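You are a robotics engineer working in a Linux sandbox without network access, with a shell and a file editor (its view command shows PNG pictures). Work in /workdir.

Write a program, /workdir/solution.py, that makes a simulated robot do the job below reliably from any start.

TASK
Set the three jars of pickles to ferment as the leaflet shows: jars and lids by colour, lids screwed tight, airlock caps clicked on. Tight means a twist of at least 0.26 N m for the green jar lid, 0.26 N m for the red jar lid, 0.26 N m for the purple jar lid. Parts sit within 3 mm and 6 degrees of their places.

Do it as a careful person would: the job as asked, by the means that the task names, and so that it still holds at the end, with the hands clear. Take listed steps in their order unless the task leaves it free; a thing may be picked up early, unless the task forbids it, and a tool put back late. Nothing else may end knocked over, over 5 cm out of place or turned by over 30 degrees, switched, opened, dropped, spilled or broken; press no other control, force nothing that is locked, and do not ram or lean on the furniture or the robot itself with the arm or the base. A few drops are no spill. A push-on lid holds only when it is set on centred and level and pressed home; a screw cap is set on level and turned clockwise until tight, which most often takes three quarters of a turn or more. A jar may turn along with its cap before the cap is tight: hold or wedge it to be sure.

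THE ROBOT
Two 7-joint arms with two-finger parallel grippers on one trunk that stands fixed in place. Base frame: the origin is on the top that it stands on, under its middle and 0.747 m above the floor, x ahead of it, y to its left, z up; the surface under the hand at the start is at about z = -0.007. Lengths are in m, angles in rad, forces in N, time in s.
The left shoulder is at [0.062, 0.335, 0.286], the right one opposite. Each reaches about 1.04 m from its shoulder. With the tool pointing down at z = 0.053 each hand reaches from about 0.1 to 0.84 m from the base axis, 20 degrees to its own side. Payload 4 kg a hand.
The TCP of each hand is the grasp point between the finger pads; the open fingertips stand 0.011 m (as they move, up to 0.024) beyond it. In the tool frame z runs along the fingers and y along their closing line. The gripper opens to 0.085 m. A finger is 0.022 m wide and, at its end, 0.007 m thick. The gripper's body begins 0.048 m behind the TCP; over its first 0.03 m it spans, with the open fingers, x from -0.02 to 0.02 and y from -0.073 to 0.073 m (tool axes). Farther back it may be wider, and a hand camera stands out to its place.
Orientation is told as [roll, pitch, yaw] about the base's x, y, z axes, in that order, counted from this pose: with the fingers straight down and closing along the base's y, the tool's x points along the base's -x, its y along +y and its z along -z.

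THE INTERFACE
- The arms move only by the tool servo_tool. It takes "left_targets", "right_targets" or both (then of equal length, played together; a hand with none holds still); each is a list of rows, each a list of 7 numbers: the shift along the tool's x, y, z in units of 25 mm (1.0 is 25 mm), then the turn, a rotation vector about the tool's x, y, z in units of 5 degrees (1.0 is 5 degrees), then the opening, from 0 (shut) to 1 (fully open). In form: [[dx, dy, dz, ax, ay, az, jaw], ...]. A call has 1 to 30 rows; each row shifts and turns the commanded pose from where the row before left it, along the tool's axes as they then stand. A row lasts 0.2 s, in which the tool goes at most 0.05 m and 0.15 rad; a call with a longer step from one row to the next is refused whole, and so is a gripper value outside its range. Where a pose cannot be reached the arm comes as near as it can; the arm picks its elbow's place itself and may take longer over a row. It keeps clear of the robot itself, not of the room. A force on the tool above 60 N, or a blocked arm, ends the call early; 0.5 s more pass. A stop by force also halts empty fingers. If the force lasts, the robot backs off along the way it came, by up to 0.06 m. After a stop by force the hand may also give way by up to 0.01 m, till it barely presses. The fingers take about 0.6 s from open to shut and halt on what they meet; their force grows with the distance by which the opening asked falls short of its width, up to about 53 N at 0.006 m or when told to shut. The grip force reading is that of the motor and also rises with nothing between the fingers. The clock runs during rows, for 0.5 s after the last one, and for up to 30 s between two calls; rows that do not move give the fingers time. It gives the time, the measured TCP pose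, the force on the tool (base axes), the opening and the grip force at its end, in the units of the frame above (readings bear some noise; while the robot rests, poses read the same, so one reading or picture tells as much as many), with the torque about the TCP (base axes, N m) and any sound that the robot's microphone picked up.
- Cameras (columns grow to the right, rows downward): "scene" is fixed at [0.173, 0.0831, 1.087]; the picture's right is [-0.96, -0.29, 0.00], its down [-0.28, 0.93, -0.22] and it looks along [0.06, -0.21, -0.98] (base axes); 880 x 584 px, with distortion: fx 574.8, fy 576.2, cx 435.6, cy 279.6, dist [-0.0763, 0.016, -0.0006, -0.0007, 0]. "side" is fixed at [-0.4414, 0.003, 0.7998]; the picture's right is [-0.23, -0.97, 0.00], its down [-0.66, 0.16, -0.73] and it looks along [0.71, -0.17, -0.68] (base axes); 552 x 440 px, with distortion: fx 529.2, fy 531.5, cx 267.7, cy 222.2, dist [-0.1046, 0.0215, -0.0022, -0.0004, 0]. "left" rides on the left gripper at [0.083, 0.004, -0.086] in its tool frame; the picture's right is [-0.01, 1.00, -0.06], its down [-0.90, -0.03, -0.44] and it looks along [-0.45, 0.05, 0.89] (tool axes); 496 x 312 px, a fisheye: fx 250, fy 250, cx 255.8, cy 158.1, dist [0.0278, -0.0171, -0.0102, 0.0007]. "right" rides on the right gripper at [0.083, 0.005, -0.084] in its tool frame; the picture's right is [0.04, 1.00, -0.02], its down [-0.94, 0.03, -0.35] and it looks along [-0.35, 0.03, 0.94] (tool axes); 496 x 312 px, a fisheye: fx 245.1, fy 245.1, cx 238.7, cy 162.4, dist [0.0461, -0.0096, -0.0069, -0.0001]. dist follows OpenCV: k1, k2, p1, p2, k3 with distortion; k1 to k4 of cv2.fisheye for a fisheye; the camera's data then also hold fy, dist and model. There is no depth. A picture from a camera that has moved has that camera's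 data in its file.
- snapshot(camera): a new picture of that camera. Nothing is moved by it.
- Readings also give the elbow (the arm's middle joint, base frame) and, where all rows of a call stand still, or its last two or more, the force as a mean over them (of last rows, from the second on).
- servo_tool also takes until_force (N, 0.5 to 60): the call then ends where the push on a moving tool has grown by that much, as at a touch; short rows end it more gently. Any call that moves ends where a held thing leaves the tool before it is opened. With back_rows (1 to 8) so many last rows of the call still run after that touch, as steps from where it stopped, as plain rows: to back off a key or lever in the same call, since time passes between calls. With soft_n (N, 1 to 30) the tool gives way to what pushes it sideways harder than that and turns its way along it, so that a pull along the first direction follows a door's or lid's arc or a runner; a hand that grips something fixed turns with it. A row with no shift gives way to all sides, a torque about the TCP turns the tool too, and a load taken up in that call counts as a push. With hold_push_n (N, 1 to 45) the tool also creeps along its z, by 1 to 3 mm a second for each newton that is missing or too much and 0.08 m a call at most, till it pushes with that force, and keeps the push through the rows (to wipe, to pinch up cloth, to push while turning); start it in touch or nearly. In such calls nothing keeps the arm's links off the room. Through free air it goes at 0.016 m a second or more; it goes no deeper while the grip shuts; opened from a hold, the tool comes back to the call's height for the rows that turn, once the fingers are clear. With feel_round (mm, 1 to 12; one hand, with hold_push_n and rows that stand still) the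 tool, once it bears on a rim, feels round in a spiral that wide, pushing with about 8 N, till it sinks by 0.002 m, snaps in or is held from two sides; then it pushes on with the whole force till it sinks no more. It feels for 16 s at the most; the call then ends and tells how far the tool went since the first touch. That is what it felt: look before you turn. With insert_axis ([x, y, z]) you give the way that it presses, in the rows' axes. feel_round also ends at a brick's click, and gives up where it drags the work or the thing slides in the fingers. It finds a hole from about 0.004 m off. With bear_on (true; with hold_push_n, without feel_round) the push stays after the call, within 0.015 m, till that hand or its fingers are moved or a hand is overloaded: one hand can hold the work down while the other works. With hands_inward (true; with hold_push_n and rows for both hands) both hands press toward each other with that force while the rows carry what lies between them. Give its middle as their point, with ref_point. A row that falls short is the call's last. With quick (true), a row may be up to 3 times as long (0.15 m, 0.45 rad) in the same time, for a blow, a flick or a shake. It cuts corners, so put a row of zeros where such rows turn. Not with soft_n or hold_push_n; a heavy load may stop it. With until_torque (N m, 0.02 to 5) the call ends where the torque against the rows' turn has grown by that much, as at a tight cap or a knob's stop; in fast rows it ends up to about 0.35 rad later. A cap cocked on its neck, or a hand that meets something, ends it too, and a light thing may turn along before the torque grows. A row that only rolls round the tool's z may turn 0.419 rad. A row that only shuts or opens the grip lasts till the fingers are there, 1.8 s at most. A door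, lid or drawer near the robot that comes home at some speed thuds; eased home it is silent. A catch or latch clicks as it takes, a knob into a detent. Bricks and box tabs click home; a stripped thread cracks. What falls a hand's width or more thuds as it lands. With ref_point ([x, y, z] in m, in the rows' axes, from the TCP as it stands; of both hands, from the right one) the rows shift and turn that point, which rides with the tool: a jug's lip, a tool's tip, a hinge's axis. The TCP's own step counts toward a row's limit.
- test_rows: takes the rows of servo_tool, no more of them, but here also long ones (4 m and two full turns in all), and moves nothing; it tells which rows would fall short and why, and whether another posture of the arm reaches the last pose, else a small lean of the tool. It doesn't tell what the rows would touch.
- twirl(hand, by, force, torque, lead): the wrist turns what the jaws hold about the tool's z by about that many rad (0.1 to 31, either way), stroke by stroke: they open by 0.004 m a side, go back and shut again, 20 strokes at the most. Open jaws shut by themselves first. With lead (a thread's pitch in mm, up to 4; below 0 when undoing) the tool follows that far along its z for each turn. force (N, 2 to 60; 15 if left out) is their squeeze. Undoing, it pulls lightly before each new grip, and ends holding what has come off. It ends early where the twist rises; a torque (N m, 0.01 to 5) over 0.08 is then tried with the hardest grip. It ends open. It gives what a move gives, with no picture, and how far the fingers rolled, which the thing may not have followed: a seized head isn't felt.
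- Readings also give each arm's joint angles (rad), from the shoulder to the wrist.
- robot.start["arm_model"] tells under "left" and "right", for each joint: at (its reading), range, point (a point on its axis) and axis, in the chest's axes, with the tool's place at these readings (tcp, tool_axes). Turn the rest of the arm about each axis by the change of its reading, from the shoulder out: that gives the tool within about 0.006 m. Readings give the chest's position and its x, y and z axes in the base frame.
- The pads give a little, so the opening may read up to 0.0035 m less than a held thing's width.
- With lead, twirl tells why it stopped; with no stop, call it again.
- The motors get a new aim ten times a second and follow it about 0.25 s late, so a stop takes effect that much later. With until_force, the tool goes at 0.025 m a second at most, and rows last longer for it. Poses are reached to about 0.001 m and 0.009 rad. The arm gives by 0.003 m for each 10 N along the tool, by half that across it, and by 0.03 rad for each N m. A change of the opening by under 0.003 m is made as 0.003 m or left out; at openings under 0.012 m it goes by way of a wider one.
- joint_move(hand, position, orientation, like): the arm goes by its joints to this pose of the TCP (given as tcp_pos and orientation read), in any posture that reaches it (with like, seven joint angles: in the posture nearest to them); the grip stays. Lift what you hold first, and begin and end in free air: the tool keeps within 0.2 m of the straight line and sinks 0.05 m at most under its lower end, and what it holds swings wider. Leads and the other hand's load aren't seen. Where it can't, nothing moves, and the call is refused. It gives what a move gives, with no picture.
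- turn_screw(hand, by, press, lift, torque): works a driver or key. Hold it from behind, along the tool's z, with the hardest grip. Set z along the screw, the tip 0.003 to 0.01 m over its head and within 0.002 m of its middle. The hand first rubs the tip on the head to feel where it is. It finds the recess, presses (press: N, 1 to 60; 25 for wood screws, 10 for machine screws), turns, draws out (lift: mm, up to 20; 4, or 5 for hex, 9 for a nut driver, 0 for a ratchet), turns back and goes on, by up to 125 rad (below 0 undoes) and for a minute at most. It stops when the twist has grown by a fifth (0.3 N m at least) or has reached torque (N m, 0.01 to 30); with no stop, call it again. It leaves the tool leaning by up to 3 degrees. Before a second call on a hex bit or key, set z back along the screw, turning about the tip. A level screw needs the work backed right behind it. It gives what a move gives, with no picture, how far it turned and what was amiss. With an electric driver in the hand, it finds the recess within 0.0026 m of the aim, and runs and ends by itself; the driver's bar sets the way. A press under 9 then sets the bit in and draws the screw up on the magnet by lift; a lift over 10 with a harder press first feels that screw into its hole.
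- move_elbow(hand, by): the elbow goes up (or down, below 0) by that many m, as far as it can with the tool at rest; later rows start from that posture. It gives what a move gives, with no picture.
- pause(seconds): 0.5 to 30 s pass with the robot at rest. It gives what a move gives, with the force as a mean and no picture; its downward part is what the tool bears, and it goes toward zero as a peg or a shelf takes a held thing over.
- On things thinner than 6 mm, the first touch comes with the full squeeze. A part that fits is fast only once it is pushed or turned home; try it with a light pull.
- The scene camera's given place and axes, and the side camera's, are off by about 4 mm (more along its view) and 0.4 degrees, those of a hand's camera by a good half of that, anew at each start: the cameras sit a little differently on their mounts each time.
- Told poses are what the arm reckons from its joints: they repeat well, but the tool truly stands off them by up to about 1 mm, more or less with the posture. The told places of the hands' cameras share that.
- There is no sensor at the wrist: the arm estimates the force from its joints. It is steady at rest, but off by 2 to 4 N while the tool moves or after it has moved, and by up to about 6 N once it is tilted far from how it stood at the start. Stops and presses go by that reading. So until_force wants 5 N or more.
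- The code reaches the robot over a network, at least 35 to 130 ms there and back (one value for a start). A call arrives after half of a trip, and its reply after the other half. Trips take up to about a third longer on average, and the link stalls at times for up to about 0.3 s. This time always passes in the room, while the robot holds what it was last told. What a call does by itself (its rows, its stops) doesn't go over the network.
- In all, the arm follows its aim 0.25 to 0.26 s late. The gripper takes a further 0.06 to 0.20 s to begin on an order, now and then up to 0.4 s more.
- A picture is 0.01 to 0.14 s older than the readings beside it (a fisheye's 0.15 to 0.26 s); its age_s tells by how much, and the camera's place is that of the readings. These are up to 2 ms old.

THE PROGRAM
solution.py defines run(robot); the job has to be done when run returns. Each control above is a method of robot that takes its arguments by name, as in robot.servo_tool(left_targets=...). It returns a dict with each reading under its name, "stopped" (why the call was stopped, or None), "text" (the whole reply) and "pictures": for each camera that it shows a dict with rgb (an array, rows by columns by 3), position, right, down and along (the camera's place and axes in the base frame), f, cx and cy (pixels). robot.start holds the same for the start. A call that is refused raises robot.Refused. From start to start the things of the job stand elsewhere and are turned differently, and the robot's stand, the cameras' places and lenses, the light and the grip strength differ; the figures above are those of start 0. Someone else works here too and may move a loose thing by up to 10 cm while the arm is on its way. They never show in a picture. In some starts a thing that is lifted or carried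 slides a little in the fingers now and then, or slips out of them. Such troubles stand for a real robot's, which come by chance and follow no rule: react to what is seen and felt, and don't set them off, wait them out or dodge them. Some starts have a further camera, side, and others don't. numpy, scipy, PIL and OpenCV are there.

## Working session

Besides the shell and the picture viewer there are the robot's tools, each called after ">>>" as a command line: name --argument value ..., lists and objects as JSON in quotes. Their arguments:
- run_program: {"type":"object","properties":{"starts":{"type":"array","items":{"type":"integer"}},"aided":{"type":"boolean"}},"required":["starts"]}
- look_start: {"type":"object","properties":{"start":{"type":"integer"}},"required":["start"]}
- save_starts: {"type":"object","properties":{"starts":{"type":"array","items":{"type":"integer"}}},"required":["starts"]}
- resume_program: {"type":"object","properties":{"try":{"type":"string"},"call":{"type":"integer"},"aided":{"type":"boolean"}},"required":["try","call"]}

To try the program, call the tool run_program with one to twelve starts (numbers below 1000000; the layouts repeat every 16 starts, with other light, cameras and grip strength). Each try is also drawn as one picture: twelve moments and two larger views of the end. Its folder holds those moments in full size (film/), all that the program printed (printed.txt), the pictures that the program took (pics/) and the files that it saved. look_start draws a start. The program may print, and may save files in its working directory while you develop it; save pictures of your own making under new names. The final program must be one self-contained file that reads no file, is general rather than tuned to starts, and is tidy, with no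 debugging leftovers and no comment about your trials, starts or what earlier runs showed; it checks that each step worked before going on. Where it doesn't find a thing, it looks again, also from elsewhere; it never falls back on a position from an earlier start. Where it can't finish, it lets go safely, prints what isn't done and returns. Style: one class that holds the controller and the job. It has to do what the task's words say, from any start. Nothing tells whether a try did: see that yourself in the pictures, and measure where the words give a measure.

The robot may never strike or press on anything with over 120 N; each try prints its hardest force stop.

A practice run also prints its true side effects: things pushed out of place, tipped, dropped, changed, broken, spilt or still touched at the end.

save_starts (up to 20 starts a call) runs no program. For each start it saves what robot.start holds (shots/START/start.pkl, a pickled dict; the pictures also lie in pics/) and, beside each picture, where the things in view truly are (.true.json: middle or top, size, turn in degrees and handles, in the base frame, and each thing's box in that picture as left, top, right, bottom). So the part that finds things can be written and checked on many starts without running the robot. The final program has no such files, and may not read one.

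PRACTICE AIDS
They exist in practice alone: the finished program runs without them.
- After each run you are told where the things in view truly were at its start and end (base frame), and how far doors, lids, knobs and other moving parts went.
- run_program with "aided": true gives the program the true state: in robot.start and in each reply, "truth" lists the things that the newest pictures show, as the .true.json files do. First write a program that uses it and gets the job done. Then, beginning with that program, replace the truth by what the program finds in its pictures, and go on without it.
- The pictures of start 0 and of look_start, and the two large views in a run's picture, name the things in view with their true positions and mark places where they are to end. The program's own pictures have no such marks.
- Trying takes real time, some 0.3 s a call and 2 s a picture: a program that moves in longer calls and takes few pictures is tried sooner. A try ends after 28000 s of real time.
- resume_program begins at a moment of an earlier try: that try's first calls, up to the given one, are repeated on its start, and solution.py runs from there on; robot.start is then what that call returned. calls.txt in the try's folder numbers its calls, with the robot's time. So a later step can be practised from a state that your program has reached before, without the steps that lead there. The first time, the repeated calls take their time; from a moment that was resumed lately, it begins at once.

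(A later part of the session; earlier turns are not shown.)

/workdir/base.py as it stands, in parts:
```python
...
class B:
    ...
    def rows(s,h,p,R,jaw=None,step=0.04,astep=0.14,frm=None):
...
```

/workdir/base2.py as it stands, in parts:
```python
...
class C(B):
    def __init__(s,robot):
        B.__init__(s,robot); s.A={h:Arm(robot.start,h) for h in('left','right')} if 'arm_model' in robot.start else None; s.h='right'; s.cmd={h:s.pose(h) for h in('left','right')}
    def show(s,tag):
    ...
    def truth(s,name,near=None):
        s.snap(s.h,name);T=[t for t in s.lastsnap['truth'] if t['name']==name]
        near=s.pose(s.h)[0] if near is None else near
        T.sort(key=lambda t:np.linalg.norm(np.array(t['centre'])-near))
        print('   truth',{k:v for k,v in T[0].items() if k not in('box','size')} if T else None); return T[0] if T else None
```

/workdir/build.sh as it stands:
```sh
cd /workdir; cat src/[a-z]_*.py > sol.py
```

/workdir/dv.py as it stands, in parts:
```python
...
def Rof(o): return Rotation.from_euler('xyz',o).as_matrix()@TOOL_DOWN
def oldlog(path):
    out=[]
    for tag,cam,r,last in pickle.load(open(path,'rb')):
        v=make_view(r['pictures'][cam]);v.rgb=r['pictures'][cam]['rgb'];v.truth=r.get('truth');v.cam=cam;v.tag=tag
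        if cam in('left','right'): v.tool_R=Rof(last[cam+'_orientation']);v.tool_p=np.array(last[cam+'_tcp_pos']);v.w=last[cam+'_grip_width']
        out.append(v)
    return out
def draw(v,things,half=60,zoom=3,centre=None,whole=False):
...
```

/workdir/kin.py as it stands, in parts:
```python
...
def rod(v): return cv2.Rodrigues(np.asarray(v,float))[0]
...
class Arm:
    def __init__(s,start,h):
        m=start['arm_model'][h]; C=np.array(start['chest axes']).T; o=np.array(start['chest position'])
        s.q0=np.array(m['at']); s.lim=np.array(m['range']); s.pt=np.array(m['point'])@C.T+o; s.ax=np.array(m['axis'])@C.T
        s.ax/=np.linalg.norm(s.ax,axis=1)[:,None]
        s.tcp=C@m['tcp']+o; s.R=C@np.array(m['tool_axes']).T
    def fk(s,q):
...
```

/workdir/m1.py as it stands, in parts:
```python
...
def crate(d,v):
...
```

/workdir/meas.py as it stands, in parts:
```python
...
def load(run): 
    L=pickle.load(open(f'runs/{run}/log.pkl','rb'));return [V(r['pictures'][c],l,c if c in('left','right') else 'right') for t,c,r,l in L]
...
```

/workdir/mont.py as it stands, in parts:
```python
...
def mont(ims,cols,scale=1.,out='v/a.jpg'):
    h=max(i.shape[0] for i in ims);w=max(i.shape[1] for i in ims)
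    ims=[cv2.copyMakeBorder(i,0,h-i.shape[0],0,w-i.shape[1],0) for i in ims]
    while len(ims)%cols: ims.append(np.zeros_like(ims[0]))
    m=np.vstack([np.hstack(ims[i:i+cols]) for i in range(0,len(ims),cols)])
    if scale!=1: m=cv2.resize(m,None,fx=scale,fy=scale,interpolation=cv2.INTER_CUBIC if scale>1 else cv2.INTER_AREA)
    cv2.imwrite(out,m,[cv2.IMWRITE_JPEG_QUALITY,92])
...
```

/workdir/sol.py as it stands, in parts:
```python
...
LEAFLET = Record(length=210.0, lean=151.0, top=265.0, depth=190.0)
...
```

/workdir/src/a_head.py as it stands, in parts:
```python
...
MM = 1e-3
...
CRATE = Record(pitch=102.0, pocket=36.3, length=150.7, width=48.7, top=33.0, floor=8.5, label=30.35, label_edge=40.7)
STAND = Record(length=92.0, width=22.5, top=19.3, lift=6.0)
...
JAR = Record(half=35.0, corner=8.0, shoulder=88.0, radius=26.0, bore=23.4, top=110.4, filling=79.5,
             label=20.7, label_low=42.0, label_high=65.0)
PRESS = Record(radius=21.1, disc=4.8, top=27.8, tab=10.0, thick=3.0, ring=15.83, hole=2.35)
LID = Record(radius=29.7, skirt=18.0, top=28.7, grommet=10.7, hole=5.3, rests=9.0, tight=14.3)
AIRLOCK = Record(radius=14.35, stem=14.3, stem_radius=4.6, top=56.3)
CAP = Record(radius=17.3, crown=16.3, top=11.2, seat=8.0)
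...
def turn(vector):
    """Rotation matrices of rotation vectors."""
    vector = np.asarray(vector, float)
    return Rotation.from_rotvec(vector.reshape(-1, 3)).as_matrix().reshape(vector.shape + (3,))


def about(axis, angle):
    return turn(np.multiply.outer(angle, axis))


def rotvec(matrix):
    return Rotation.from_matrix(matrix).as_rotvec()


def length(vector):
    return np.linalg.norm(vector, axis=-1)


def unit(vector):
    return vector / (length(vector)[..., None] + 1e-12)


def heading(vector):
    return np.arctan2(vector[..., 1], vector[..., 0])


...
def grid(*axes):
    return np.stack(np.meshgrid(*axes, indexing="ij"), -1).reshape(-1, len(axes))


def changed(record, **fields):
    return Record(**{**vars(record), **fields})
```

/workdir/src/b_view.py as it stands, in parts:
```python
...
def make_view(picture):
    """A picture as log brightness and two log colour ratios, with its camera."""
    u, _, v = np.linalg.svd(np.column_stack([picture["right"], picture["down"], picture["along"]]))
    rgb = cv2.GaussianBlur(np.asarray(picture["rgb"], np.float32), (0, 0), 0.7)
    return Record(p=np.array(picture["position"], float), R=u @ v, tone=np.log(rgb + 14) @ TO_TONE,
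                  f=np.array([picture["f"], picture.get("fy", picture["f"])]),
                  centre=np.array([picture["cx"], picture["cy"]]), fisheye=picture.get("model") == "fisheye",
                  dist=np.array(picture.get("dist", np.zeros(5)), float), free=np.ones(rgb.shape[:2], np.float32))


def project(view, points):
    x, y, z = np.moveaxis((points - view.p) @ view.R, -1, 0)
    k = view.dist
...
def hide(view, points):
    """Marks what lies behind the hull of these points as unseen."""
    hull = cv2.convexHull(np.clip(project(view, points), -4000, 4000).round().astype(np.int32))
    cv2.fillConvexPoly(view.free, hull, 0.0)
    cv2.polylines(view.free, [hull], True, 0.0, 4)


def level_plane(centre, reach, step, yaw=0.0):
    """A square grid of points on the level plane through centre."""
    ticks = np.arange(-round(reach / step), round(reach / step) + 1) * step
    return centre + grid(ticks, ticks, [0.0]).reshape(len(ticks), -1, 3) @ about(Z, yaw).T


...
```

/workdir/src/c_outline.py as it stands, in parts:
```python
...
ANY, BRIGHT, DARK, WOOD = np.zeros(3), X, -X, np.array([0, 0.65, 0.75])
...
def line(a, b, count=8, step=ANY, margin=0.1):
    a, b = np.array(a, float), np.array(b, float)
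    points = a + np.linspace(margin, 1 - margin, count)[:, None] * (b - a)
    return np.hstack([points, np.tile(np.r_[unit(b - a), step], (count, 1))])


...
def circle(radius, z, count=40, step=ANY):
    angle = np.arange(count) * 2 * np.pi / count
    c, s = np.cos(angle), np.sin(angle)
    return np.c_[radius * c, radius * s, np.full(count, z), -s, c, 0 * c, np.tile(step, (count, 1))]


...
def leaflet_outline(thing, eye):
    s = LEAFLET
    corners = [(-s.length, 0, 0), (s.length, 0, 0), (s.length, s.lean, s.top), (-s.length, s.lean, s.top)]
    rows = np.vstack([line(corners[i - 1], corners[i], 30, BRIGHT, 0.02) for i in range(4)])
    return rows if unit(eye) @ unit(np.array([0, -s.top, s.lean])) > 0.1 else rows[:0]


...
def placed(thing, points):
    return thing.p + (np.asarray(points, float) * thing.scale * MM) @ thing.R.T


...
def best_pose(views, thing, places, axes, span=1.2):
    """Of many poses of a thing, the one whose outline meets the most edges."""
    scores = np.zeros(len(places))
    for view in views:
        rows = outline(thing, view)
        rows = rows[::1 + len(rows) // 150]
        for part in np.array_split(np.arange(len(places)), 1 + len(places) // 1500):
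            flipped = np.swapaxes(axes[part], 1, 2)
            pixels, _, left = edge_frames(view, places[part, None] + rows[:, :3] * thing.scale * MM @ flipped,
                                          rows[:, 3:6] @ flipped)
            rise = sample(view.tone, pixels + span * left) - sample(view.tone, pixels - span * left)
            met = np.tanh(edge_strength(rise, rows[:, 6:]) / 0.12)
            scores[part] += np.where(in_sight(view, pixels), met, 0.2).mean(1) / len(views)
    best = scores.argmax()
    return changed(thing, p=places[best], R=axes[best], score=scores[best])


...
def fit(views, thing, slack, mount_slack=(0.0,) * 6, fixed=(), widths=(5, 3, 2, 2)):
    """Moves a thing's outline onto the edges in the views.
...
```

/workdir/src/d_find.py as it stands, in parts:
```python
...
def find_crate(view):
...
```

View /workdir/v/a.jpg

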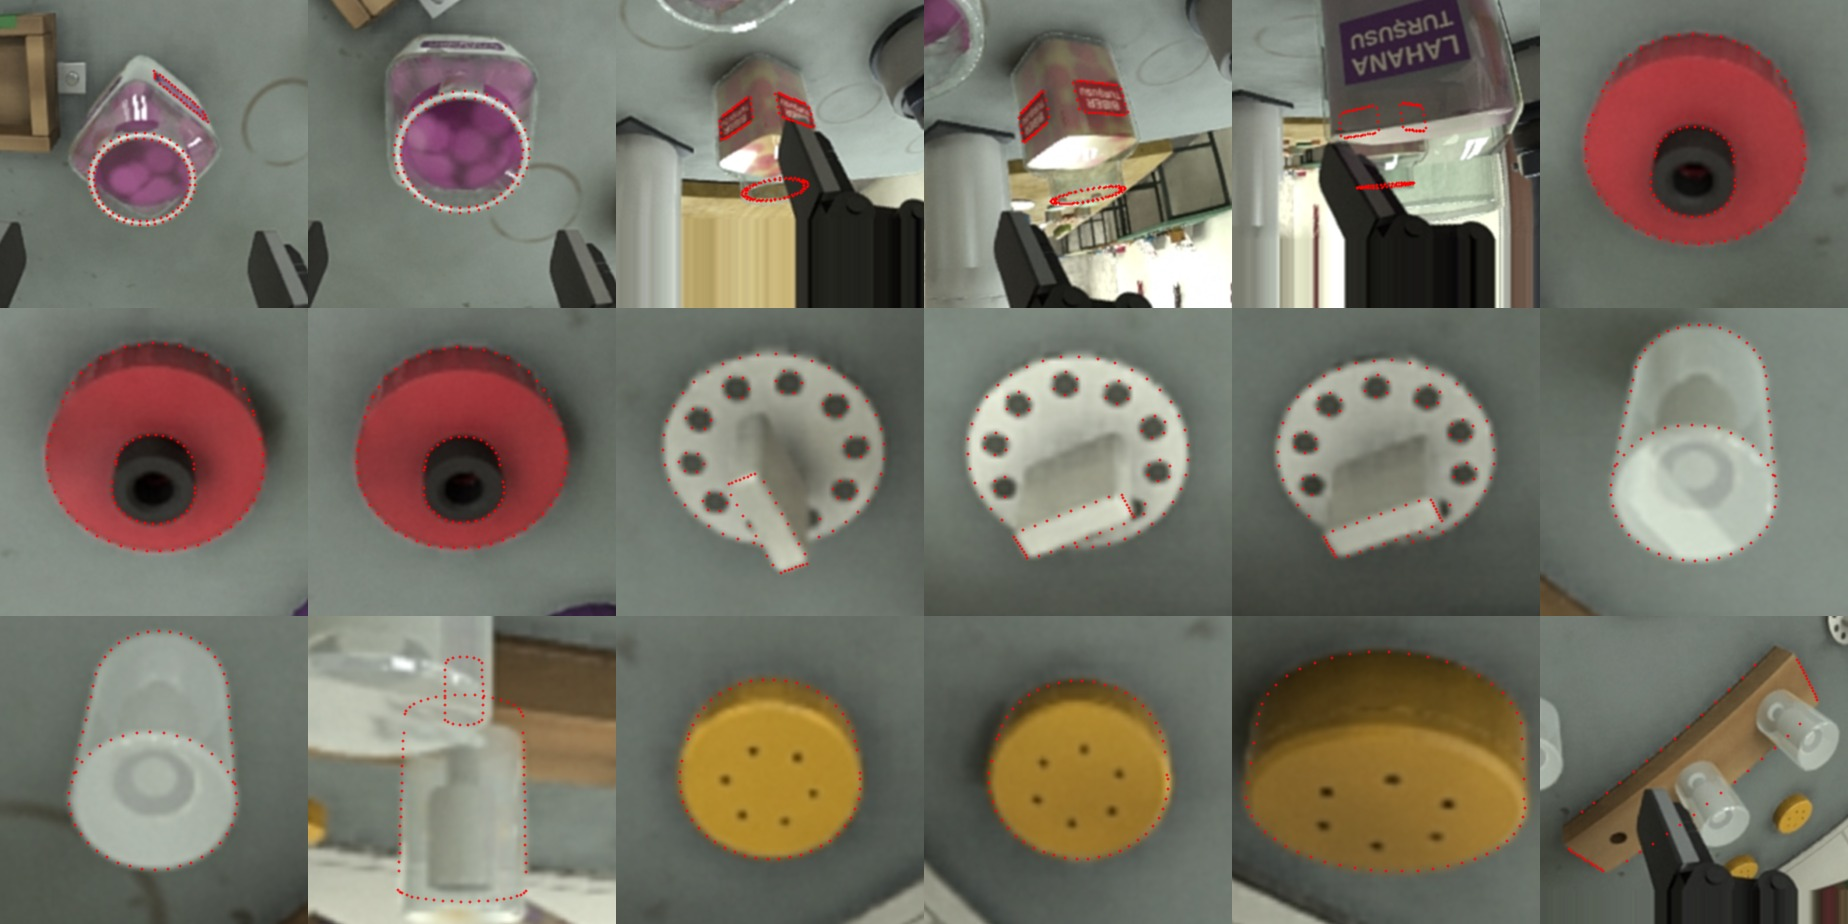

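```bash
cd /workdir && cat > src/e_arm.py <<'EOF'


# ---------------------------------------------------------------- arms

def arm_model(start, hand):
    model, chest, origin = start["arm_model"][hand], np.array(start["chest axes"]), np.array(start["chest position"])
    arm = Record(at=np.array(model["at"]), limits=np.array(model["range"]), points=origin + model["point"] @ chest,
                 axes=unit(model["axis"] @ chest), p=origin + model["tcp"] @ chest,
                 R=turn(rotvec((model["tool_axes"] @ chest).T)))
    straight = forward(arm, np.zeros(7))
    return changed(arm, shoulder=np.r_[straight.points[0, :2], straight.points[1, 2]], straight=straight.R,
                   links=np.diff(np.r_[straight.points[1::2, 2], straight.p[2]]), signs=np.sign(straight.axes.sum(1)))


def forward(arm, joints):
    """The tool's pose and the joints' points and axes at any array of postures."""
    R, shift = np.eye(3), np.zeros(joints.shape[:-1] + (3,))
    points, axes = [], []
    for i in range(7):
        points.append(R @ arm.points[i] + shift)
        R = R @ about(arm.axes[i], joints[..., i] - arm.at[i])
        shift = points[i] - R @ arm.points[i]
        axes.append(R @ arm.axes[i])
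    return Record(p=R @ arm.p + shift, R=R @ arm.R, points=np.stack(points, -2), axes=np.stack(axes, -2))


def postures(arm, p, R):
    """Elbow-up joint angles for rows of tool poses, and how far each stays from the arm's limits."""
    upper, fore, hand = arm.links
    wrist = p - hand * R[:, :, 2] - arm.shoulder
    toward = unit(wrist)
    span = np.clip(length(wrist), upper - fore + 0.01, upper + fore - 1e-4)[:, None]
    ahead = (upper ** 2 - fore ** 2 + span ** 2) / (2 * span)
    elbow = ahead * toward + np.sqrt(upper ** 2 - ahead ** 2) * unit(Z - toward * toward[:, 2:])
    swing = heading(wrist)
    lean, slope = (np.arctan2((v[:, :2] * unit(wrist[:, :2])).sum(1), v[:, 2]) for v in (elbow, span * toward - elbow))
    slope = lean + (slope - lean) % (2 * np.pi)
    rest = flipped(about(Z, swing) @ about(Y, slope)) @ R @ arm.straight.T
    side = np.where(rest[:, 0, 2] < 0, -1, 1)
    roll = np.arctan2(side * rest[:, 1, 2], side * rest[:, 0, 2] + 0.02)
    bend = side * np.arccos(np.clip(rest[:, 2, 2], -1, 1))
    spin = heading((flipped(about(Z, roll) @ about(Y, bend)) @ rest)[:, :, 0])
    joints = arm.signs * np.c_[swing, lean, 0 * lean, slope - lean, roll, bend, spin]
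    room = np.minimum(joints - arm.limits[:, 0], arm.limits[:, 1] - joints).min(1)
    room = np.minimum(room, 0.3 * (slope - lean))
    for _ in range(3):
        at = forward(arm, joints)
        effect = np.concatenate([np.cross(at.axes, at.p[:, None] - at.points), at.axes], -1)
        miss = np.c_[p - at.p, rotvec(R @ flipped(at.R))] * (room > 0.01)[:, None]
        joints = joints + (effect @ np.linalg.solve(flipped(effect) @ effect + 1e-4 * np.eye(6), miss[..., None]))[..., 0]
    return joints, room


def fingertip(opening):
    """How far the fingertips stand beyond the TCP."""
    return np.interp(opening / MM, [0, 20, 35, 61, 75, 85], [24, 23.9, 22.7, 18.7, 14.8, 11]) * MM


def hand_balls(opening):
    """Balls (x, y, z, radius in tool axes) that fill the fingers, the gripper and its camera."""
    half, tip = opening / 2 / MM, fingertip(opening) / MM
    balls = [(0, 0, z, 48) for z in range(-95, -320, -43)]
    balls += [(87, 0, -100, 33), (58, 0, -120, 28), (-42, 0, -100, 27), (52, 28, -150, 27), (52, -28, -150, 27)]
    for side, across in itertools.product((-1, 1), (-1, 0, 1)):
        for back, radius in ((3.3, 3.6), (9, 4.2), (15, 5.5), (23, 7), (33, 8), (43, 9)):
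            balls.append((across * (11.5 - radius), side * (half + radius), tip - back, radius))
        if across:
            balls += [(5 * across, side * (half + 17), tip - 52, 16), (5 * across, side * (0.8 * half + 23), tip - 72, 17),
                      (5 * across, side * (0.5 * half + 33), -78, 17)]
    return np.array(balls) * MM


def arm_balls(arm, joints, tool_balls):
    """Centres and radii of the balls that fill an arm, for rows of postures."""
    at = forward(arm, joints)
    wrist, elbow = at.points[:, 5:6], at.points[:, 3:4]
    share = np.linspace(0.15, 1, 6)[:, None]
    centres = [at.p[:, None] + tool_balls[:, :3] @ flipped(at.R), wrist + share * (elbow - wrist),
               elbow + 0.55 * share[1::2] * (arm.shoulder - elbow)]
    return np.concatenate(centres, 1), np.r_[tool_balls[:, 3], np.full(9, 0.06)]


# ---------------------------------------------------------------- solids
# A solid is a box with rounded upright edges: half length, half width, rounding, foot and top (mm).

def column(radius, low, high):
    return radius, radius, radius, low, high


BODIES = {
    "crate": [(CRATE.length, CRATE.width, 0, 0, CRATE.top), (CRATE.length + 24, 12, 0, 0, 6)],
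    "stand": [(STAND.length, STAND.width, 0, 0, STAND.top)],
    "jar": [(JAR.half, JAR.half, JAR.corner, 0, JAR.shoulder), column(JAR.radius, JAR.shoulder, JAR.top)],
    "press": [column(PRESS.radius, 0, PRESS.disc), column(PRESS.tab, 0, PRESS.top)],
    "lid": [column(LID.radius + 1, 0, LID.skirt), column(LID.grommet, 0, LID.top)],
    "airlock": [column(AIRLOCK.radius, AIRLOCK.stem, AIRLOCK.top), column(AIRLOCK.stem_radius, 0, AIRLOCK.stem)],
    "cap": [column(CAP.radius, 0, CAP.top)],
}


def solid(centre, half, R=np.eye(3), rounding=0.0):
    return Record(p=np.array(centre, float), R=R, half=np.array(half, float), rounding=rounding)


def solids_of(thing):
    size = thing.scale * MM
    return [solid(placed(thing, (0, 0, (low + high) / 2)), size * np.array([x, y, (high - low) / 2]), thing.R, size * r)
            for x, y, r, low, high in BODIES[thing.kind]]


def skin(body, count=12):
    """Points round the foot and the top of a solid."""
    ring = circle(1.0, 0.0, count)[:, :3] @ about(Z, np.pi / count)
    ring = ring * body.rounding + np.sign(ring.round(6)) * (body.half - body.rounding)
    return body.p + np.vstack([ring - body.half * Z, ring + body.half * Z]) @ body.R.T


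def distance(points, solids):
    """How far each point is from the nearest solid."""
    flat = points.reshape(-1, 3)
    nearest = np.full(len(flat), np.inf)
    for body in solids:
        x, y, z = np.abs(body.R.T @ (flat - body.p).T) - (body.half - body.rounding * (X + Y))[:, None]
        side = np.where((x > 0) & (y > 0), np.sqrt(x * x + y * y), np.maximum(x, y)) - body.rounding
        nearest = np.minimum(nearest, np.where((side > 0) & (z > 0), np.sqrt(side * side + z * z), np.maximum(side, z)))
    return nearest.reshape(points.shape[:-1])


def clearance(arm, joints, tool_balls, solids):
    centres, radii = arm_balls(arm, joints, tool_balls)
    return (distance(centres, solids) - radii).min(-1)
EOF
python3 - <<'EOF'
s=open('/workdir/src/a_head.py').read()
s=s.replace('''def length(''','''def flipped(matrix):
    return np.swapaxes(matrix, -1, -2)


def length(''');open('/workdir/src/a_head.py','w').write(s)
s=open('/workdir/src/c_outline.py').read()
s=s.replace("flipped = np.swapaxes(axes[part], 1, 2)","back = flipped(axes[part])").replace("@ flipped,","@ back,").replace("@ flipped)","@ back)");open('/workdir/src/c_outline.py','w').write(s)
s=open('/workdir/src/b_view.py').read()
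s=s.replace('''def level_plane(''','''def hide_balls(view, centres, radii):
    ring = circle(1.0, 0.0, 10)[:, :3]
    for centre, radius in zip(centres, radii):
        sight = centre - view.p
        if sight @ view.R[:, 2] > 0.2 * length(sight) and length(sight) > 1.5 * radius:
            across = unit(np.cross(view.R[:, 1], sight))
            hide(view, centre + 1.05 * radius * ring @ [across, unit(np.cross(sight, across)), ANY])


def level_plane(''');open('/workdir/src/b_view.py','w').write(s)
EOF
sh build.sh; cat > t3.py <<'EOF'
from dv import *
st=pickle.load(open('shots/0/start.pkl','rb'));A={h:arm_model(st,h) for h in('left','right')};print(A['right'].links,A['right'].signs,A['left'].signs,A['left'].shoulder,forward(A['left'],np.zeros(7)).points)
L=pickle.load(open('runs/006_start0/log.pkl','rb'));V=oldlog('runs/006_start0/log.pkl')
print([(i,v.cam) for i,v in enumerate(V) if v.cam!='right'])
ims=[]
def sh(v,last):
    for h in A:
        at=Record(p=np.array(last[h+'_tcp_pos']),R=Rof(last[h+'_orientation']))
        q=np.array([last[h+'_joint angles']]);c,r=arm_balls(A[h],q,hand_balls(last[h+'_grip_width']));hide_balls(v,c[0]+at.p-forward(A[h],q).p,r)
        Q,room=postures(A[h],at.p[None],at.R[None]);print(h,q,Q,room,(forward(A[h],Q).p-at.p)*1e3,(forward(A[h],q).p-at.p)*1e3)
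    im=cv2.resize(v.rgb[...,::-1].copy(),None,fx=880/v.rgb.shape[1],fy=880/v.rgb.shape[1]);m=cv2.resize(v.free,im.shape[1::-1])>.5
    cv2.drawContours(im,cv2.findContours((~m).astype(np.uint8),1,1)[0],-1,(0,0,255));ims.append(im)
for i in (13,29,27,30,33): sh(V[i],L[i][3])
v=make_view(st['pictures']['scene']);v.rgb=st['pictures']['scene']['rgb'];sh(v,st)
mont(ims,2)
EOF
python3 t3.py
```

```text
[0.421 0.314 0.31 ] [ 1.  1. -1.  1. -1.  1. -1.] [-1.  1.  1.  1.  1.  1.  1.] [0.06  0.33  0.286] [[0.06  0.33  0.157]
 [0.06  0.335 0.286]
 [0.06  0.342 0.496]
 [0.06  0.335 0.706]
 [0.06  0.329 0.915]
 [0.06  0.329 1.021]
 [0.06  0.329 1.188]]
[(25, 'left'), (27, 'left'), (28, 'left'), (30, 'left'), (31, 'left'), (33, 'left'), (34, 'left')]
left [[ 0.302 -0.227  0.234  1.974  0.052  1.389  3.058]] [[-0.001 -0.213  0.     1.966 -0.     1.389 -3.141]] [-0.086] [[ 0.106 -1.349  0.025]] [[ 0.065  0.074 -0.504]]
right [[ 0.712  0.747  1.222  2.419 -1.112  0.789 -1.784]] [[-0.119  0.448 -0.     2.39   0.009  0.307 -3.031]] [0.019] [[-0.  0. -0.]] [[-0.186 -0.143  0.1  ]]
left [[ 1.154 -0.415  0.487  2.532  0.12   0.208  3.077]] [[ 0.398 -0.33   0.02   2.52  -0.987  0.398 -2.025]] [0.012] [[-0. -0.  0.]] [[0.242 0.098 0.009]]
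right [[ 0.332  0.949  1.372  1.635 -0.948  1.374 -1.962]] [[-0.379  0.576  0.     1.605 -0.001  0.963 -2.754]] [0.297] [[-0.  0. -0.]] [[-0.193 -0.069  0.172]]
left [[ 1.152 -0.414  0.485  2.532  0.12   0.208  3.077]] [[ 0.399 -0.33   0.02   2.52  -0.985  0.396 -2.028]] [0.012] [[-0. -0.  0.]] [[ 0.27   0.164 -0.177]]
right [[ 1.613  0.675  1.358  1.452 -0.665  1.531 -1.326]] [[ 0.876  0.401  0.001  1.424 -0.004  1.311 -1.92 ]] [0.427] [[-0. -0. -0.]] [[-0.548  0.428  0.346]]
left [[ 1.152 -0.414  0.485  2.532  0.12   0.208  3.077]] [[ 0.397 -0.33   0.02   2.52  -0.987  0.398 -2.024]] [0.012] [[-0. -0.  0.]] [[ 0.17   0.164 -0.177]]
right [[ 1.571  0.627  1.223  1.44  -0.578  1.478 -1.407]] [[ 0.882  0.416  0.001  1.413  0.008  1.318 -1.931]] [0.424] [[-0. -0. -0.]] [[ 0.001  0.355 -0.084]]
left [[ 1.152 -0.415  0.483  2.531  0.122  0.208  3.074]] [[ 0.398 -0.33   0.02   2.519 -0.985  0.398 -2.027]] [0.013] [[-0. -0.  0.]] [[ 0.228 -0.28   0.486]]
right [[ 1.566  0.599  1.196  1.454 -0.557  1.457 -1.421]] [[ 0.877  0.403  0.001  1.427  0.001  1.308 -1.924]] [0.428] [[-0. -0. -0.]] [[0.401 0.048 0.266]]
left [[ 0.337  0.471 -0.412  1.405  0.19   1.304  2.382]] [[ 0.597  0.435  0.     1.417 -0.     1.29   2.545]] [0.425] [[-0.  0. -0.]] [[ 0.251 -0.028  0.227]]
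right [[ 0.503  0.44   1.098  1.756 -0.419  1.206 -2.429]] [[-0.265  0.297  0.001  1.731 -0.     1.114 -2.874]] [0.176] [[-0.  0. -0.]] [[ 0.325  0.405 -0.143]]
```

View /workdir/v/a.jpg

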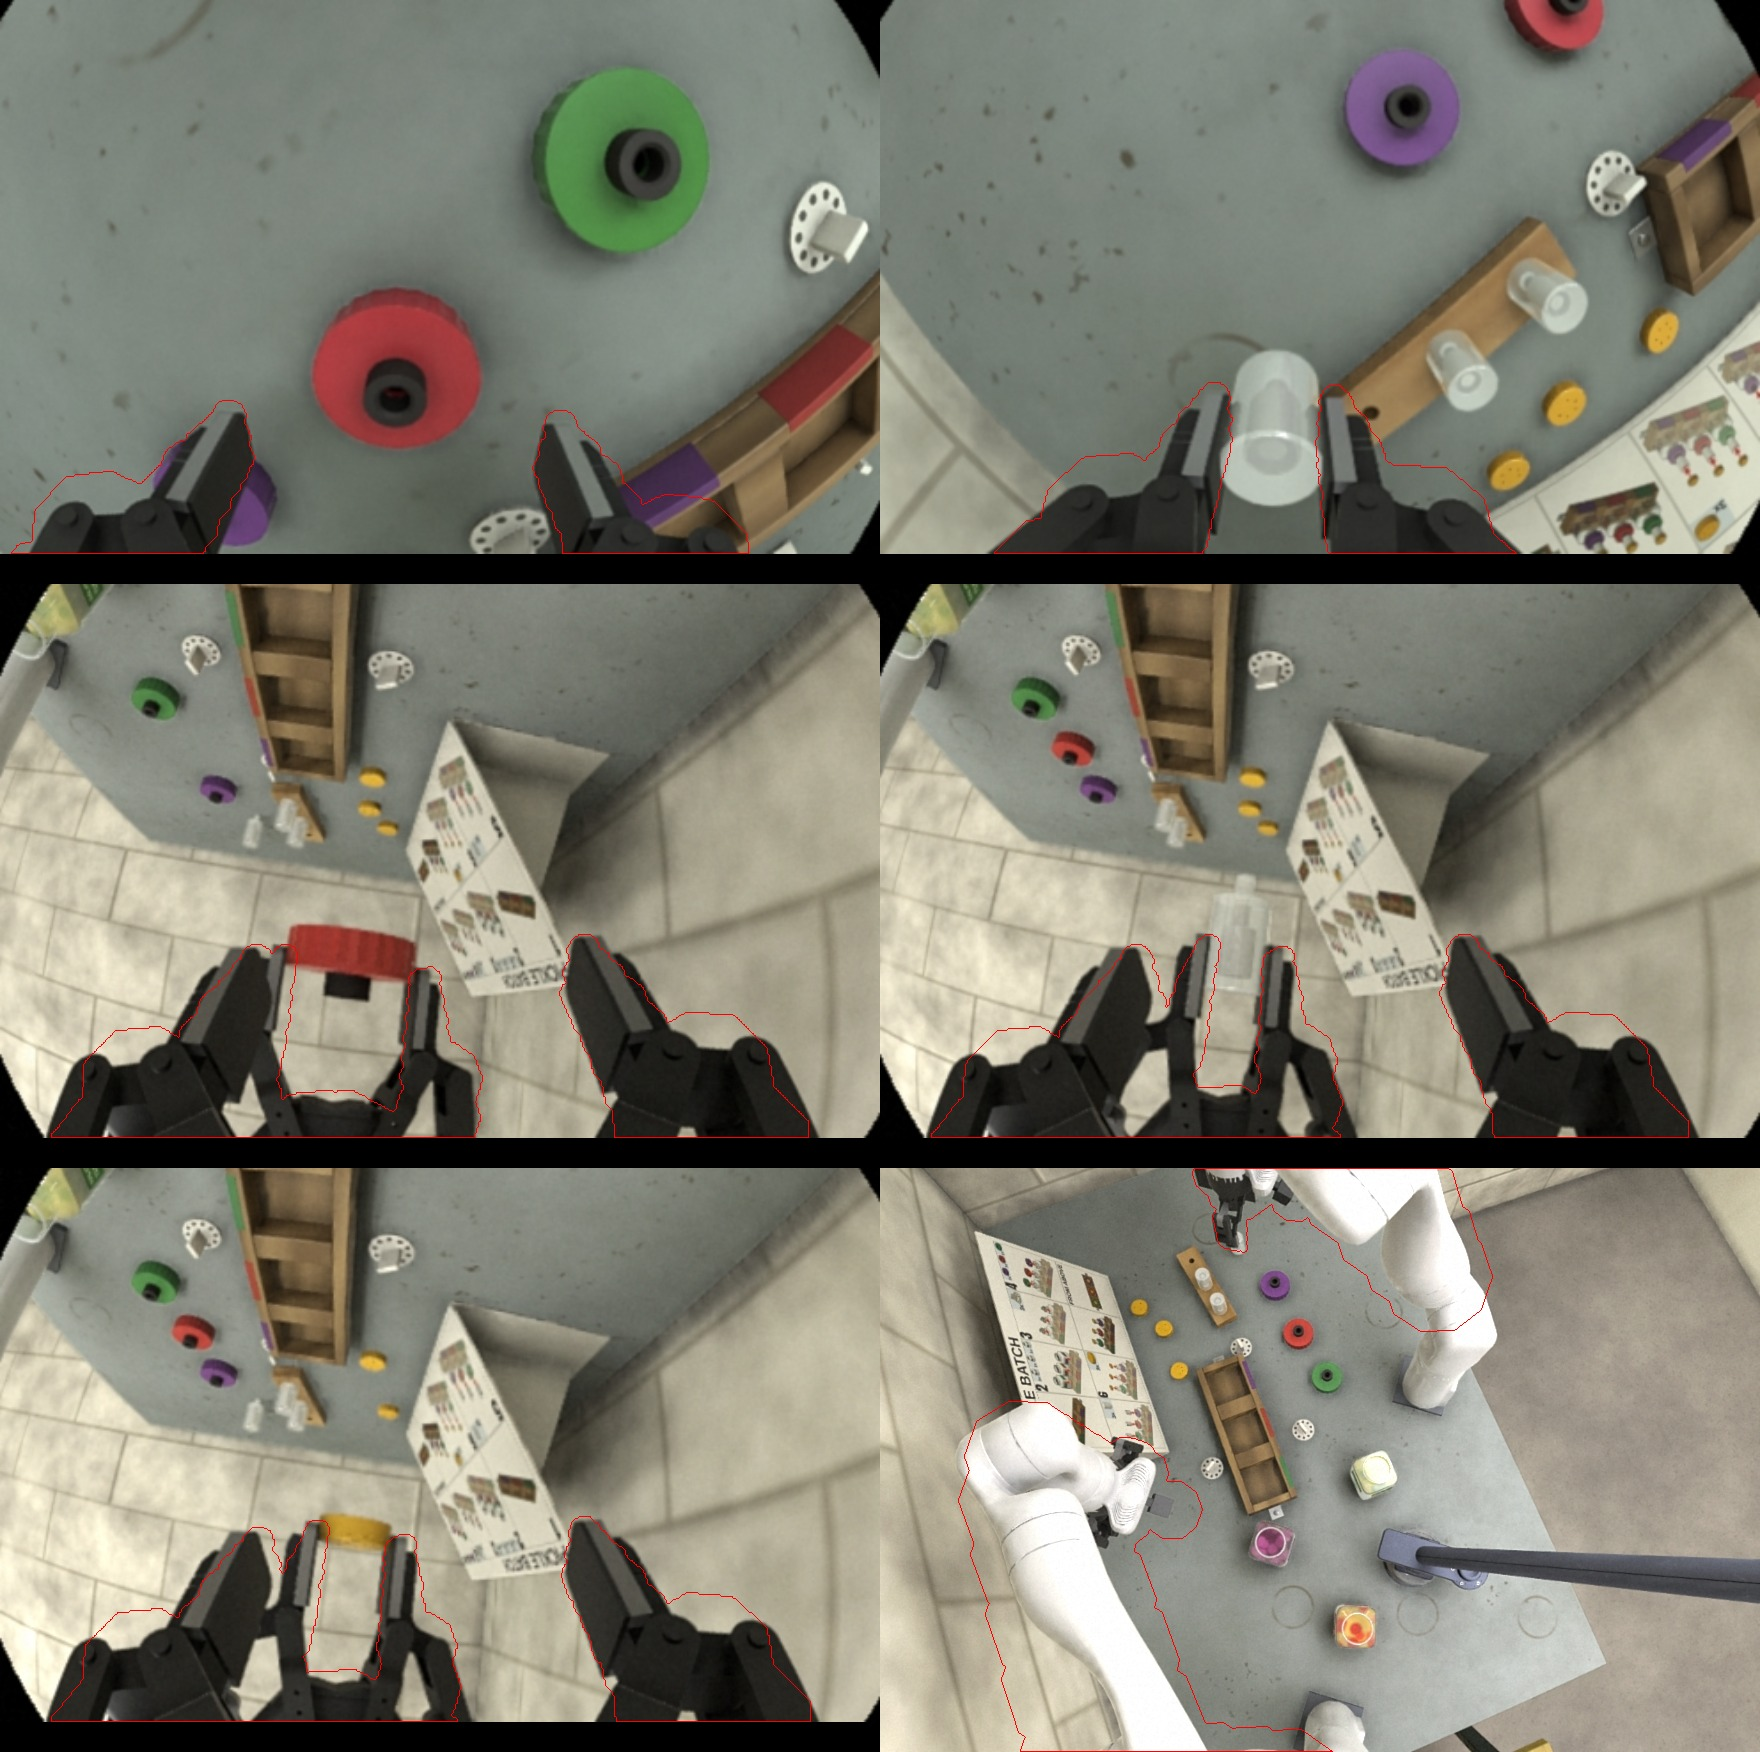

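```bash
cd /workdir && python3 - <<'EOF'
s=open('src/e_arm.py').read()
a=s.index('    room = np.minimum(room, 0.3');b=s.index('def fingertip')
s=s[:a]+'    return joints, np.minimum(room, 0.3 * (slope - lean))\n\n\n'+s[b:]
s=s.replace("side * rest[:, 0, 2] + 0.02)","side * rest[:, 0, 2] + 0.005)")
s=s.replace("tip - 52, 16)","tip - 55, 16)")
s=s.replace('''def solids_of(thing):
    size = thing.scale * MM
''','''def rod(a, b, radius):
    along = unit(np.subtract(b, a))
    across = unit(np.cross(np.eye(3)[np.abs(along).argmin()], along))
    return solid(np.add(a, b) / 2, (radius, radius, length(np.subtract(b, a)) / 2),
                 np.c_[across, np.cross(along, across), along], radius)


def trunk_solids(arms):
    return [rod(-0.02 * Z, 0.07 * Z, 0.047), solid((-0.018, 0, 0.1), (0.093, 0.026, 0.032)),
            rod((0, 0, 0.12), (-0.14, 0, 0.7), 0.024), rod((-0.14, 0, 0.62), (-0.14, 0, 0.78), 0.09),
            *(rod(arm.shoulder * (X + Y), arm.shoulder + 0.05 * Z, 0.052) for arm in arms)]


def arm_solids(arm, joints):
    at = forward(arm, joints)
    elbow, wrist = at.points[3], at.points[5]
    links = ((arm.shoulder, elbow), (elbow, wrist), (wrist, at.p - 0.1 * at.R[:, 2]))
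    return [*(rod(a + 0.05 * unit(a - b), b + 0.05 * unit(b - a), 0.06) for a, b in links),
            solid(at.p - 0.04 * at.R[:, 2], (0.02, 0.075, 0.064), at.R),
            solid(at.p + at.R @ [0.07, 0, -0.12], (0.045, 0.047, 0.047), at.R)]


def solids_of(thing):
    size = thing.scale * MM
    if thing.kind == "leaflet":
        s = LEAFLET
        return [solid(placed(thing, (0, s.lean / 2, s.top / 2)), size * np.array([s.length + 8, 4, np.hypot(s.lean, s.top) / 2 + 8]),
                      thing.R @ about(X, -np.arctan2(s.lean, s.top))),
                solid(placed(thing, (0, 0.7 * s.depth, s.top / 4)), size * np.array([s.length + 8, 0.3 * s.depth, s.top / 4]), thing.R)]
''')
open('src/e_arm.py','w').write(s)
s=open('src/b_view.py').read()
s=s.replace('''def level_plane(''','''def hide_solids(view, solids):
    for body in solids:
        foot, top = np.split(skin(body), 2)
        rings = foot + np.linspace(0, 1, 2 + int(body.half[2] / 0.03))[:, None, None] * (top - foot)
        for points in map(np.vstack, zip(rings, rings[1:])):
            ahead = unit(points - view.p) @ view.R[:, 2] > 0.2
            if ahead.any():
                hide(view, points[ahead])


def level_plane(''')
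s=s.replace('''    return Record(p=np.array(picture["position"], float), R=u @ v''','''    view = Record(p=np.array(picture["position"], float), R=u @ v''')
s=s.replace('''free=np.ones(rgb.shape[:2], np.float32))
''','''free=np.ones(rgb.shape[:2], np.float32))
    if view.fisheye:
        view.free[length(np.indices(view.free.shape).T[..., ::-1] - view.centre).T > 1.08 * view.f[0]] = 0
    return view
''')
open('src/b_view.py','w').write(s)
s=open('src/d_find.py').read()
s+='''

def find_leaflet(views, crate):
    """The leaflet's board, looked for behind the crate."""
    tries = grid(np.arange(-0.3, 0.31, 0.015), np.arange(0.08, 0.26, 0.007), np.radians(np.arange(-9, 10, 1.5)))
    found = []
    for scale in np.arange(0.88, 1.13, 0.03):
        board = best_pose(views, changed(crate, kind="leaflet", p=crate.p + 0.16 * crate.R[:, 1], scale=scale),
                          crate.p + tries[:, :2] @ crate.R[:, :2].T, about(Z, tries[:, 2]) @ crate.R, 3.5)
        found.append(fit(views, board, [0.01, 0.01, 0, 0, 0, 0.03, 0.03], widths=(6, 4, 3)))
    return max(found, key=lambda one: one.score + one.support)
'''
open('src/d_find.py','w').write(s)
s=open('src/c_outline.py').read()
s=s.replace("rows = np.vstack([line(corners[i - 1], corners[i], 30, BRIGHT, 0.02) for i in range(4)])\n    return rows if unit(eye) @ unit(np.array([0, -s.top, s.lean])) > 0.1 else rows[:0]","return np.vstack([line(corners[i - 1], corners[i], 14, BRIGHT, 0.04) for i in range(4)])")
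open('src/c_outline.py','w').write(s)
EOF
sh build.sh; cat >> dv.py <<'EOF'
def start_views(i):
    st=pickle.load(open(f'shots/{i}/start.pkl','rb'));A={h:arm_model(st,h) for h in('left','right')};V={}
    for c,pic in st['pictures'].items():
        v=make_view(pic);v.rgb=pic['rgb'];V[c]=v
        hide_solids(v,trunk_solids(A.values()))
        for h in A:
            if h==c: b=hand_balls(st[h+'_grip_width']);b=b[b[:,3]<.02];hide_balls(v,st[h+'_tcp_pos']+b[:,:3]@Rof(st[h+'_orientation']).T,b[:,3])
            else: hide_solids(v,arm_solids(A[h],np.array(st[h+'_joint angles'])))
    return st,V
EOF
cat > t3.py <<'EOF'
from dv import *;from tr import truth
ims=[]
for i in [int(a) for a in sys.argv[1:]]:
    st,V=start_views(i);s=f'{i} ';C=[]
    for k in('scene','right','left'):
        c=find_crate(V[k]);C.append(c);s+=f'| {c.p[0]:.3f} {c.p[1]:.3f} sc{c.scale:.2f} su{c.support:.2f} se{c.seen:.2f} pl{c.plain:.2f} '
    c=max(C,key=lambda c:c.support*c.seen*min(c.plain,.15));t=time.time()
    l=find_leaflet([V[k] for k in('scene','right','left')],c);T=[t for t in truth(i) if 'leaf' in t['name']]
    s+=f'|| {l.score:.2f} {l.support:.2f} {time.time()-t:.1f}s'
    if T: s+=str(np.round((placed(l,(0,93,0))-T[0]['centre'])@l.R*1e3)[:2])+f" {l.scale*420-T[0]['size'][0]*1e3:.0f}"
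    print(s,flush=True);ims+=[cv2.resize(draw(V[k],[c,l],zoom=1,whole=True),(470,312)) for k in('scene','right')]
mont(ims,4,out='v/a%s.jpg'%sys.argv[1])
EOF
export OMP_NUM_THREADS=1; python3 t3.py 0 1 2 3 4 5 6 7 8 9 > o1 & python3 t3.py 10 11 12 13 14 15 21 22 25 29 31 > o2; wait; cat o1 o2
```

```text
0 | 0.380 -0.134 sc1.00 su1.00 se1.00 pl0.29 | 0.372 -0.139 sc0.98 su0.98 se0.94 pl0.29 | 0.363 -0.139 sc1.01 su0.98 se0.73 pl0.14 || 0.41 0.63 3.5s
1 | 0.344 -0.050 sc0.93 su0.99 se1.00 pl0.32 | 0.350 -0.047 sc0.91 su0.97 se0.87 pl0.26 | 0.345 -0.048 sc0.93 su0.96 se0.73 pl0.14 || 0.61 0.57 3.4s
2 | 0.392 -0.120 sc1.00 su0.98 se0.91 pl0.22 | 0.397 -0.119 sc0.99 su0.97 se0.86 pl0.18 | 0.399 -0.119 sc0.99 su0.98 se1.00 pl0.21 || 0.64 0.65 3.6s
3 | 0.418 -0.122 sc0.94 su1.00 se1.00 pl0.18 | 0.413 -0.118 sc0.93 su0.98 se0.73 pl0.17 | 0.415 -0.120 sc0.94 su0.91 se0.89 pl0.17 || 0.59 0.77 3.4s[ 3. -2.] 3
4 | 0.422 -0.147 sc1.01 su1.00 se0.89 pl0.21 | 0.431 -0.152 sc0.99 su0.99 se1.00 pl0.26 | 0.425 -0.147 sc1.01 su0.98 se1.00 pl0.24 || 0.33 0.62 3.4s
5 | 0.446 0.087 sc0.97 su1.00 se0.91 pl0.28 | 0.453 0.078 sc0.96 su1.00 se1.00 pl0.30 | 0.451 0.085 sc0.95 su0.99 se0.95 pl0.22 || 0.55 0.63 3.4s[-4. -7.] -5
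6 | 0.427 0.020 sc0.92 su1.00 se1.00 pl0.20 | 0.420 0.028 sc0.92 su1.00 se0.97 pl0.28 | 0.420 0.033 sc0.91 su0.86 se0.85 pl0.12 || 0.53 0.51 3.6s[ 6. -1.] 15
7 | 0.379 -0.055 sc0.99 su1.00 se1.00 pl0.21 | 0.377 -0.062 sc0.99 su0.98 se0.62 pl0.19 | 0.381 -0.057 sc0.98 su0.76 se0.57 pl0.10 || 0.61 0.70 3.5s
8 | 0.419 -0.148 sc0.93 su0.99 se1.00 pl0.29 | 0.412 -0.172 sc0.89 su0.29 se0.70 pl0.02 | 0.418 -0.155 sc0.93 su0.97 se1.00 pl0.28 || 0.58 0.65 3.4s
9 | 0.460 0.086 sc0.95 su0.99 se1.00 pl0.22 | 0.460 0.073 sc0.95 su0.99 se1.00 pl0.24 | 0.457 0.074 sc0.95 su0.95 se1.00 pl0.17 || 0.53 0.50 3.5s[1. 9.] 7
10 | 0.359 -0.170 sc0.92 su0.99 se1.00 pl0.25 | 0.366 -0.178 sc0.93 su0.98 se0.89 pl0.24 | 0.360 -0.178 sc0.94 su1.00 se0.57 pl0.17 || 0.48 0.52 3.5s
11 | 0.378 -0.079 sc0.94 su1.00 se1.00 pl0.41 | 0.386 -0.083 sc0.93 su0.98 se1.00 pl0.37 | 0.385 -0.084 sc0.94 su0.98 se0.98 pl0.30 || 0.49 0.78 3.6s[5. 0.] 6
12 | 0.361 -0.145 sc0.94 su1.00 se1.00 pl0.23 | 0.359 -0.161 sc0.94 su0.98 se0.79 pl0.19 | 0.363 -0.158 sc0.94 su1.00 se0.37 pl0.07 || 0.51 0.55 3.5s
13 | 0.564 -0.332 sc0.88 su0.21 se1.00 pl0.07 | 0.339 -0.050 sc0.93 su0.97 se0.80 pl0.23 | 0.368 -0.077 sc0.96 su0.50 se0.78 pl0.00 || 0.34 0.27 3.5s[-0. 26.] 5
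14 | 0.382 0.063 sc0.97 su0.98 se1.00 pl0.25 | 0.377 0.056 sc0.97 su0.98 se0.71 pl0.22 | 0.381 0.042 sc0.96 su0.33 se0.65 pl-0.02 || 0.49 0.61 3.4s[ 2. -2.] 2
15 | 0.467 0.087 sc0.90 su1.00 se0.61 pl0.11 | 0.459 0.086 sc0.89 su1.00 se1.00 pl0.32 | 0.458 0.086 sc0.90 su0.89 se0.80 pl0.18 || 0.52 0.72 3.3s[ 4. -5.] 0
21 | -0.245 -0.002 sc0.96 su0.16 se0.92 pl0.01 | 0.450 0.076 sc0.94 su1.00 se1.00 pl0.41 | 0.454 0.089 sc0.95 su0.96 se0.93 pl0.35 || 0.60 0.53 3.4s[ 5. -1.] 6
22 | 0.642 -0.009 sc0.92 su0.28 se1.00 pl0.04 | 0.421 0.030 sc0.91 su1.00 se0.82 pl0.35 | 0.420 0.030 sc0.91 su0.95 se1.00 pl0.22 || 0.66 0.86 3.4s[-3. -6.] -1
25 | 0.480 0.062 sc0.88 su0.32 se0.52 pl0.02 | 0.458 0.077 sc0.96 su0.98 se0.91 pl0.34 | 0.460 0.071 sc0.96 su0.98 se0.92 pl0.23 || 0.60 0.60 3.3s[ 3. -5.] 7
29 | 0.562 -0.340 sc0.87 su0.27 se1.00 pl0.00 | 0.370 -0.077 sc0.94 su0.55 se0.74 pl0.05 | 0.364 -0.075 sc0.97 su0.50 se0.74 pl0.02 || 0.33 0.33 3.4s[185.  -1.] 29
31 | -0.261 -0.102 sc0.91 su0.15 se0.86 pl0.02 | 0.462 0.083 sc0.88 su0.98 se0.97 pl0.24 | 0.458 0.091 sc0.89 su0.98 se1.00 pl0.25 || 0.61 0.70 3.5s[ 0. -4.] 3
```

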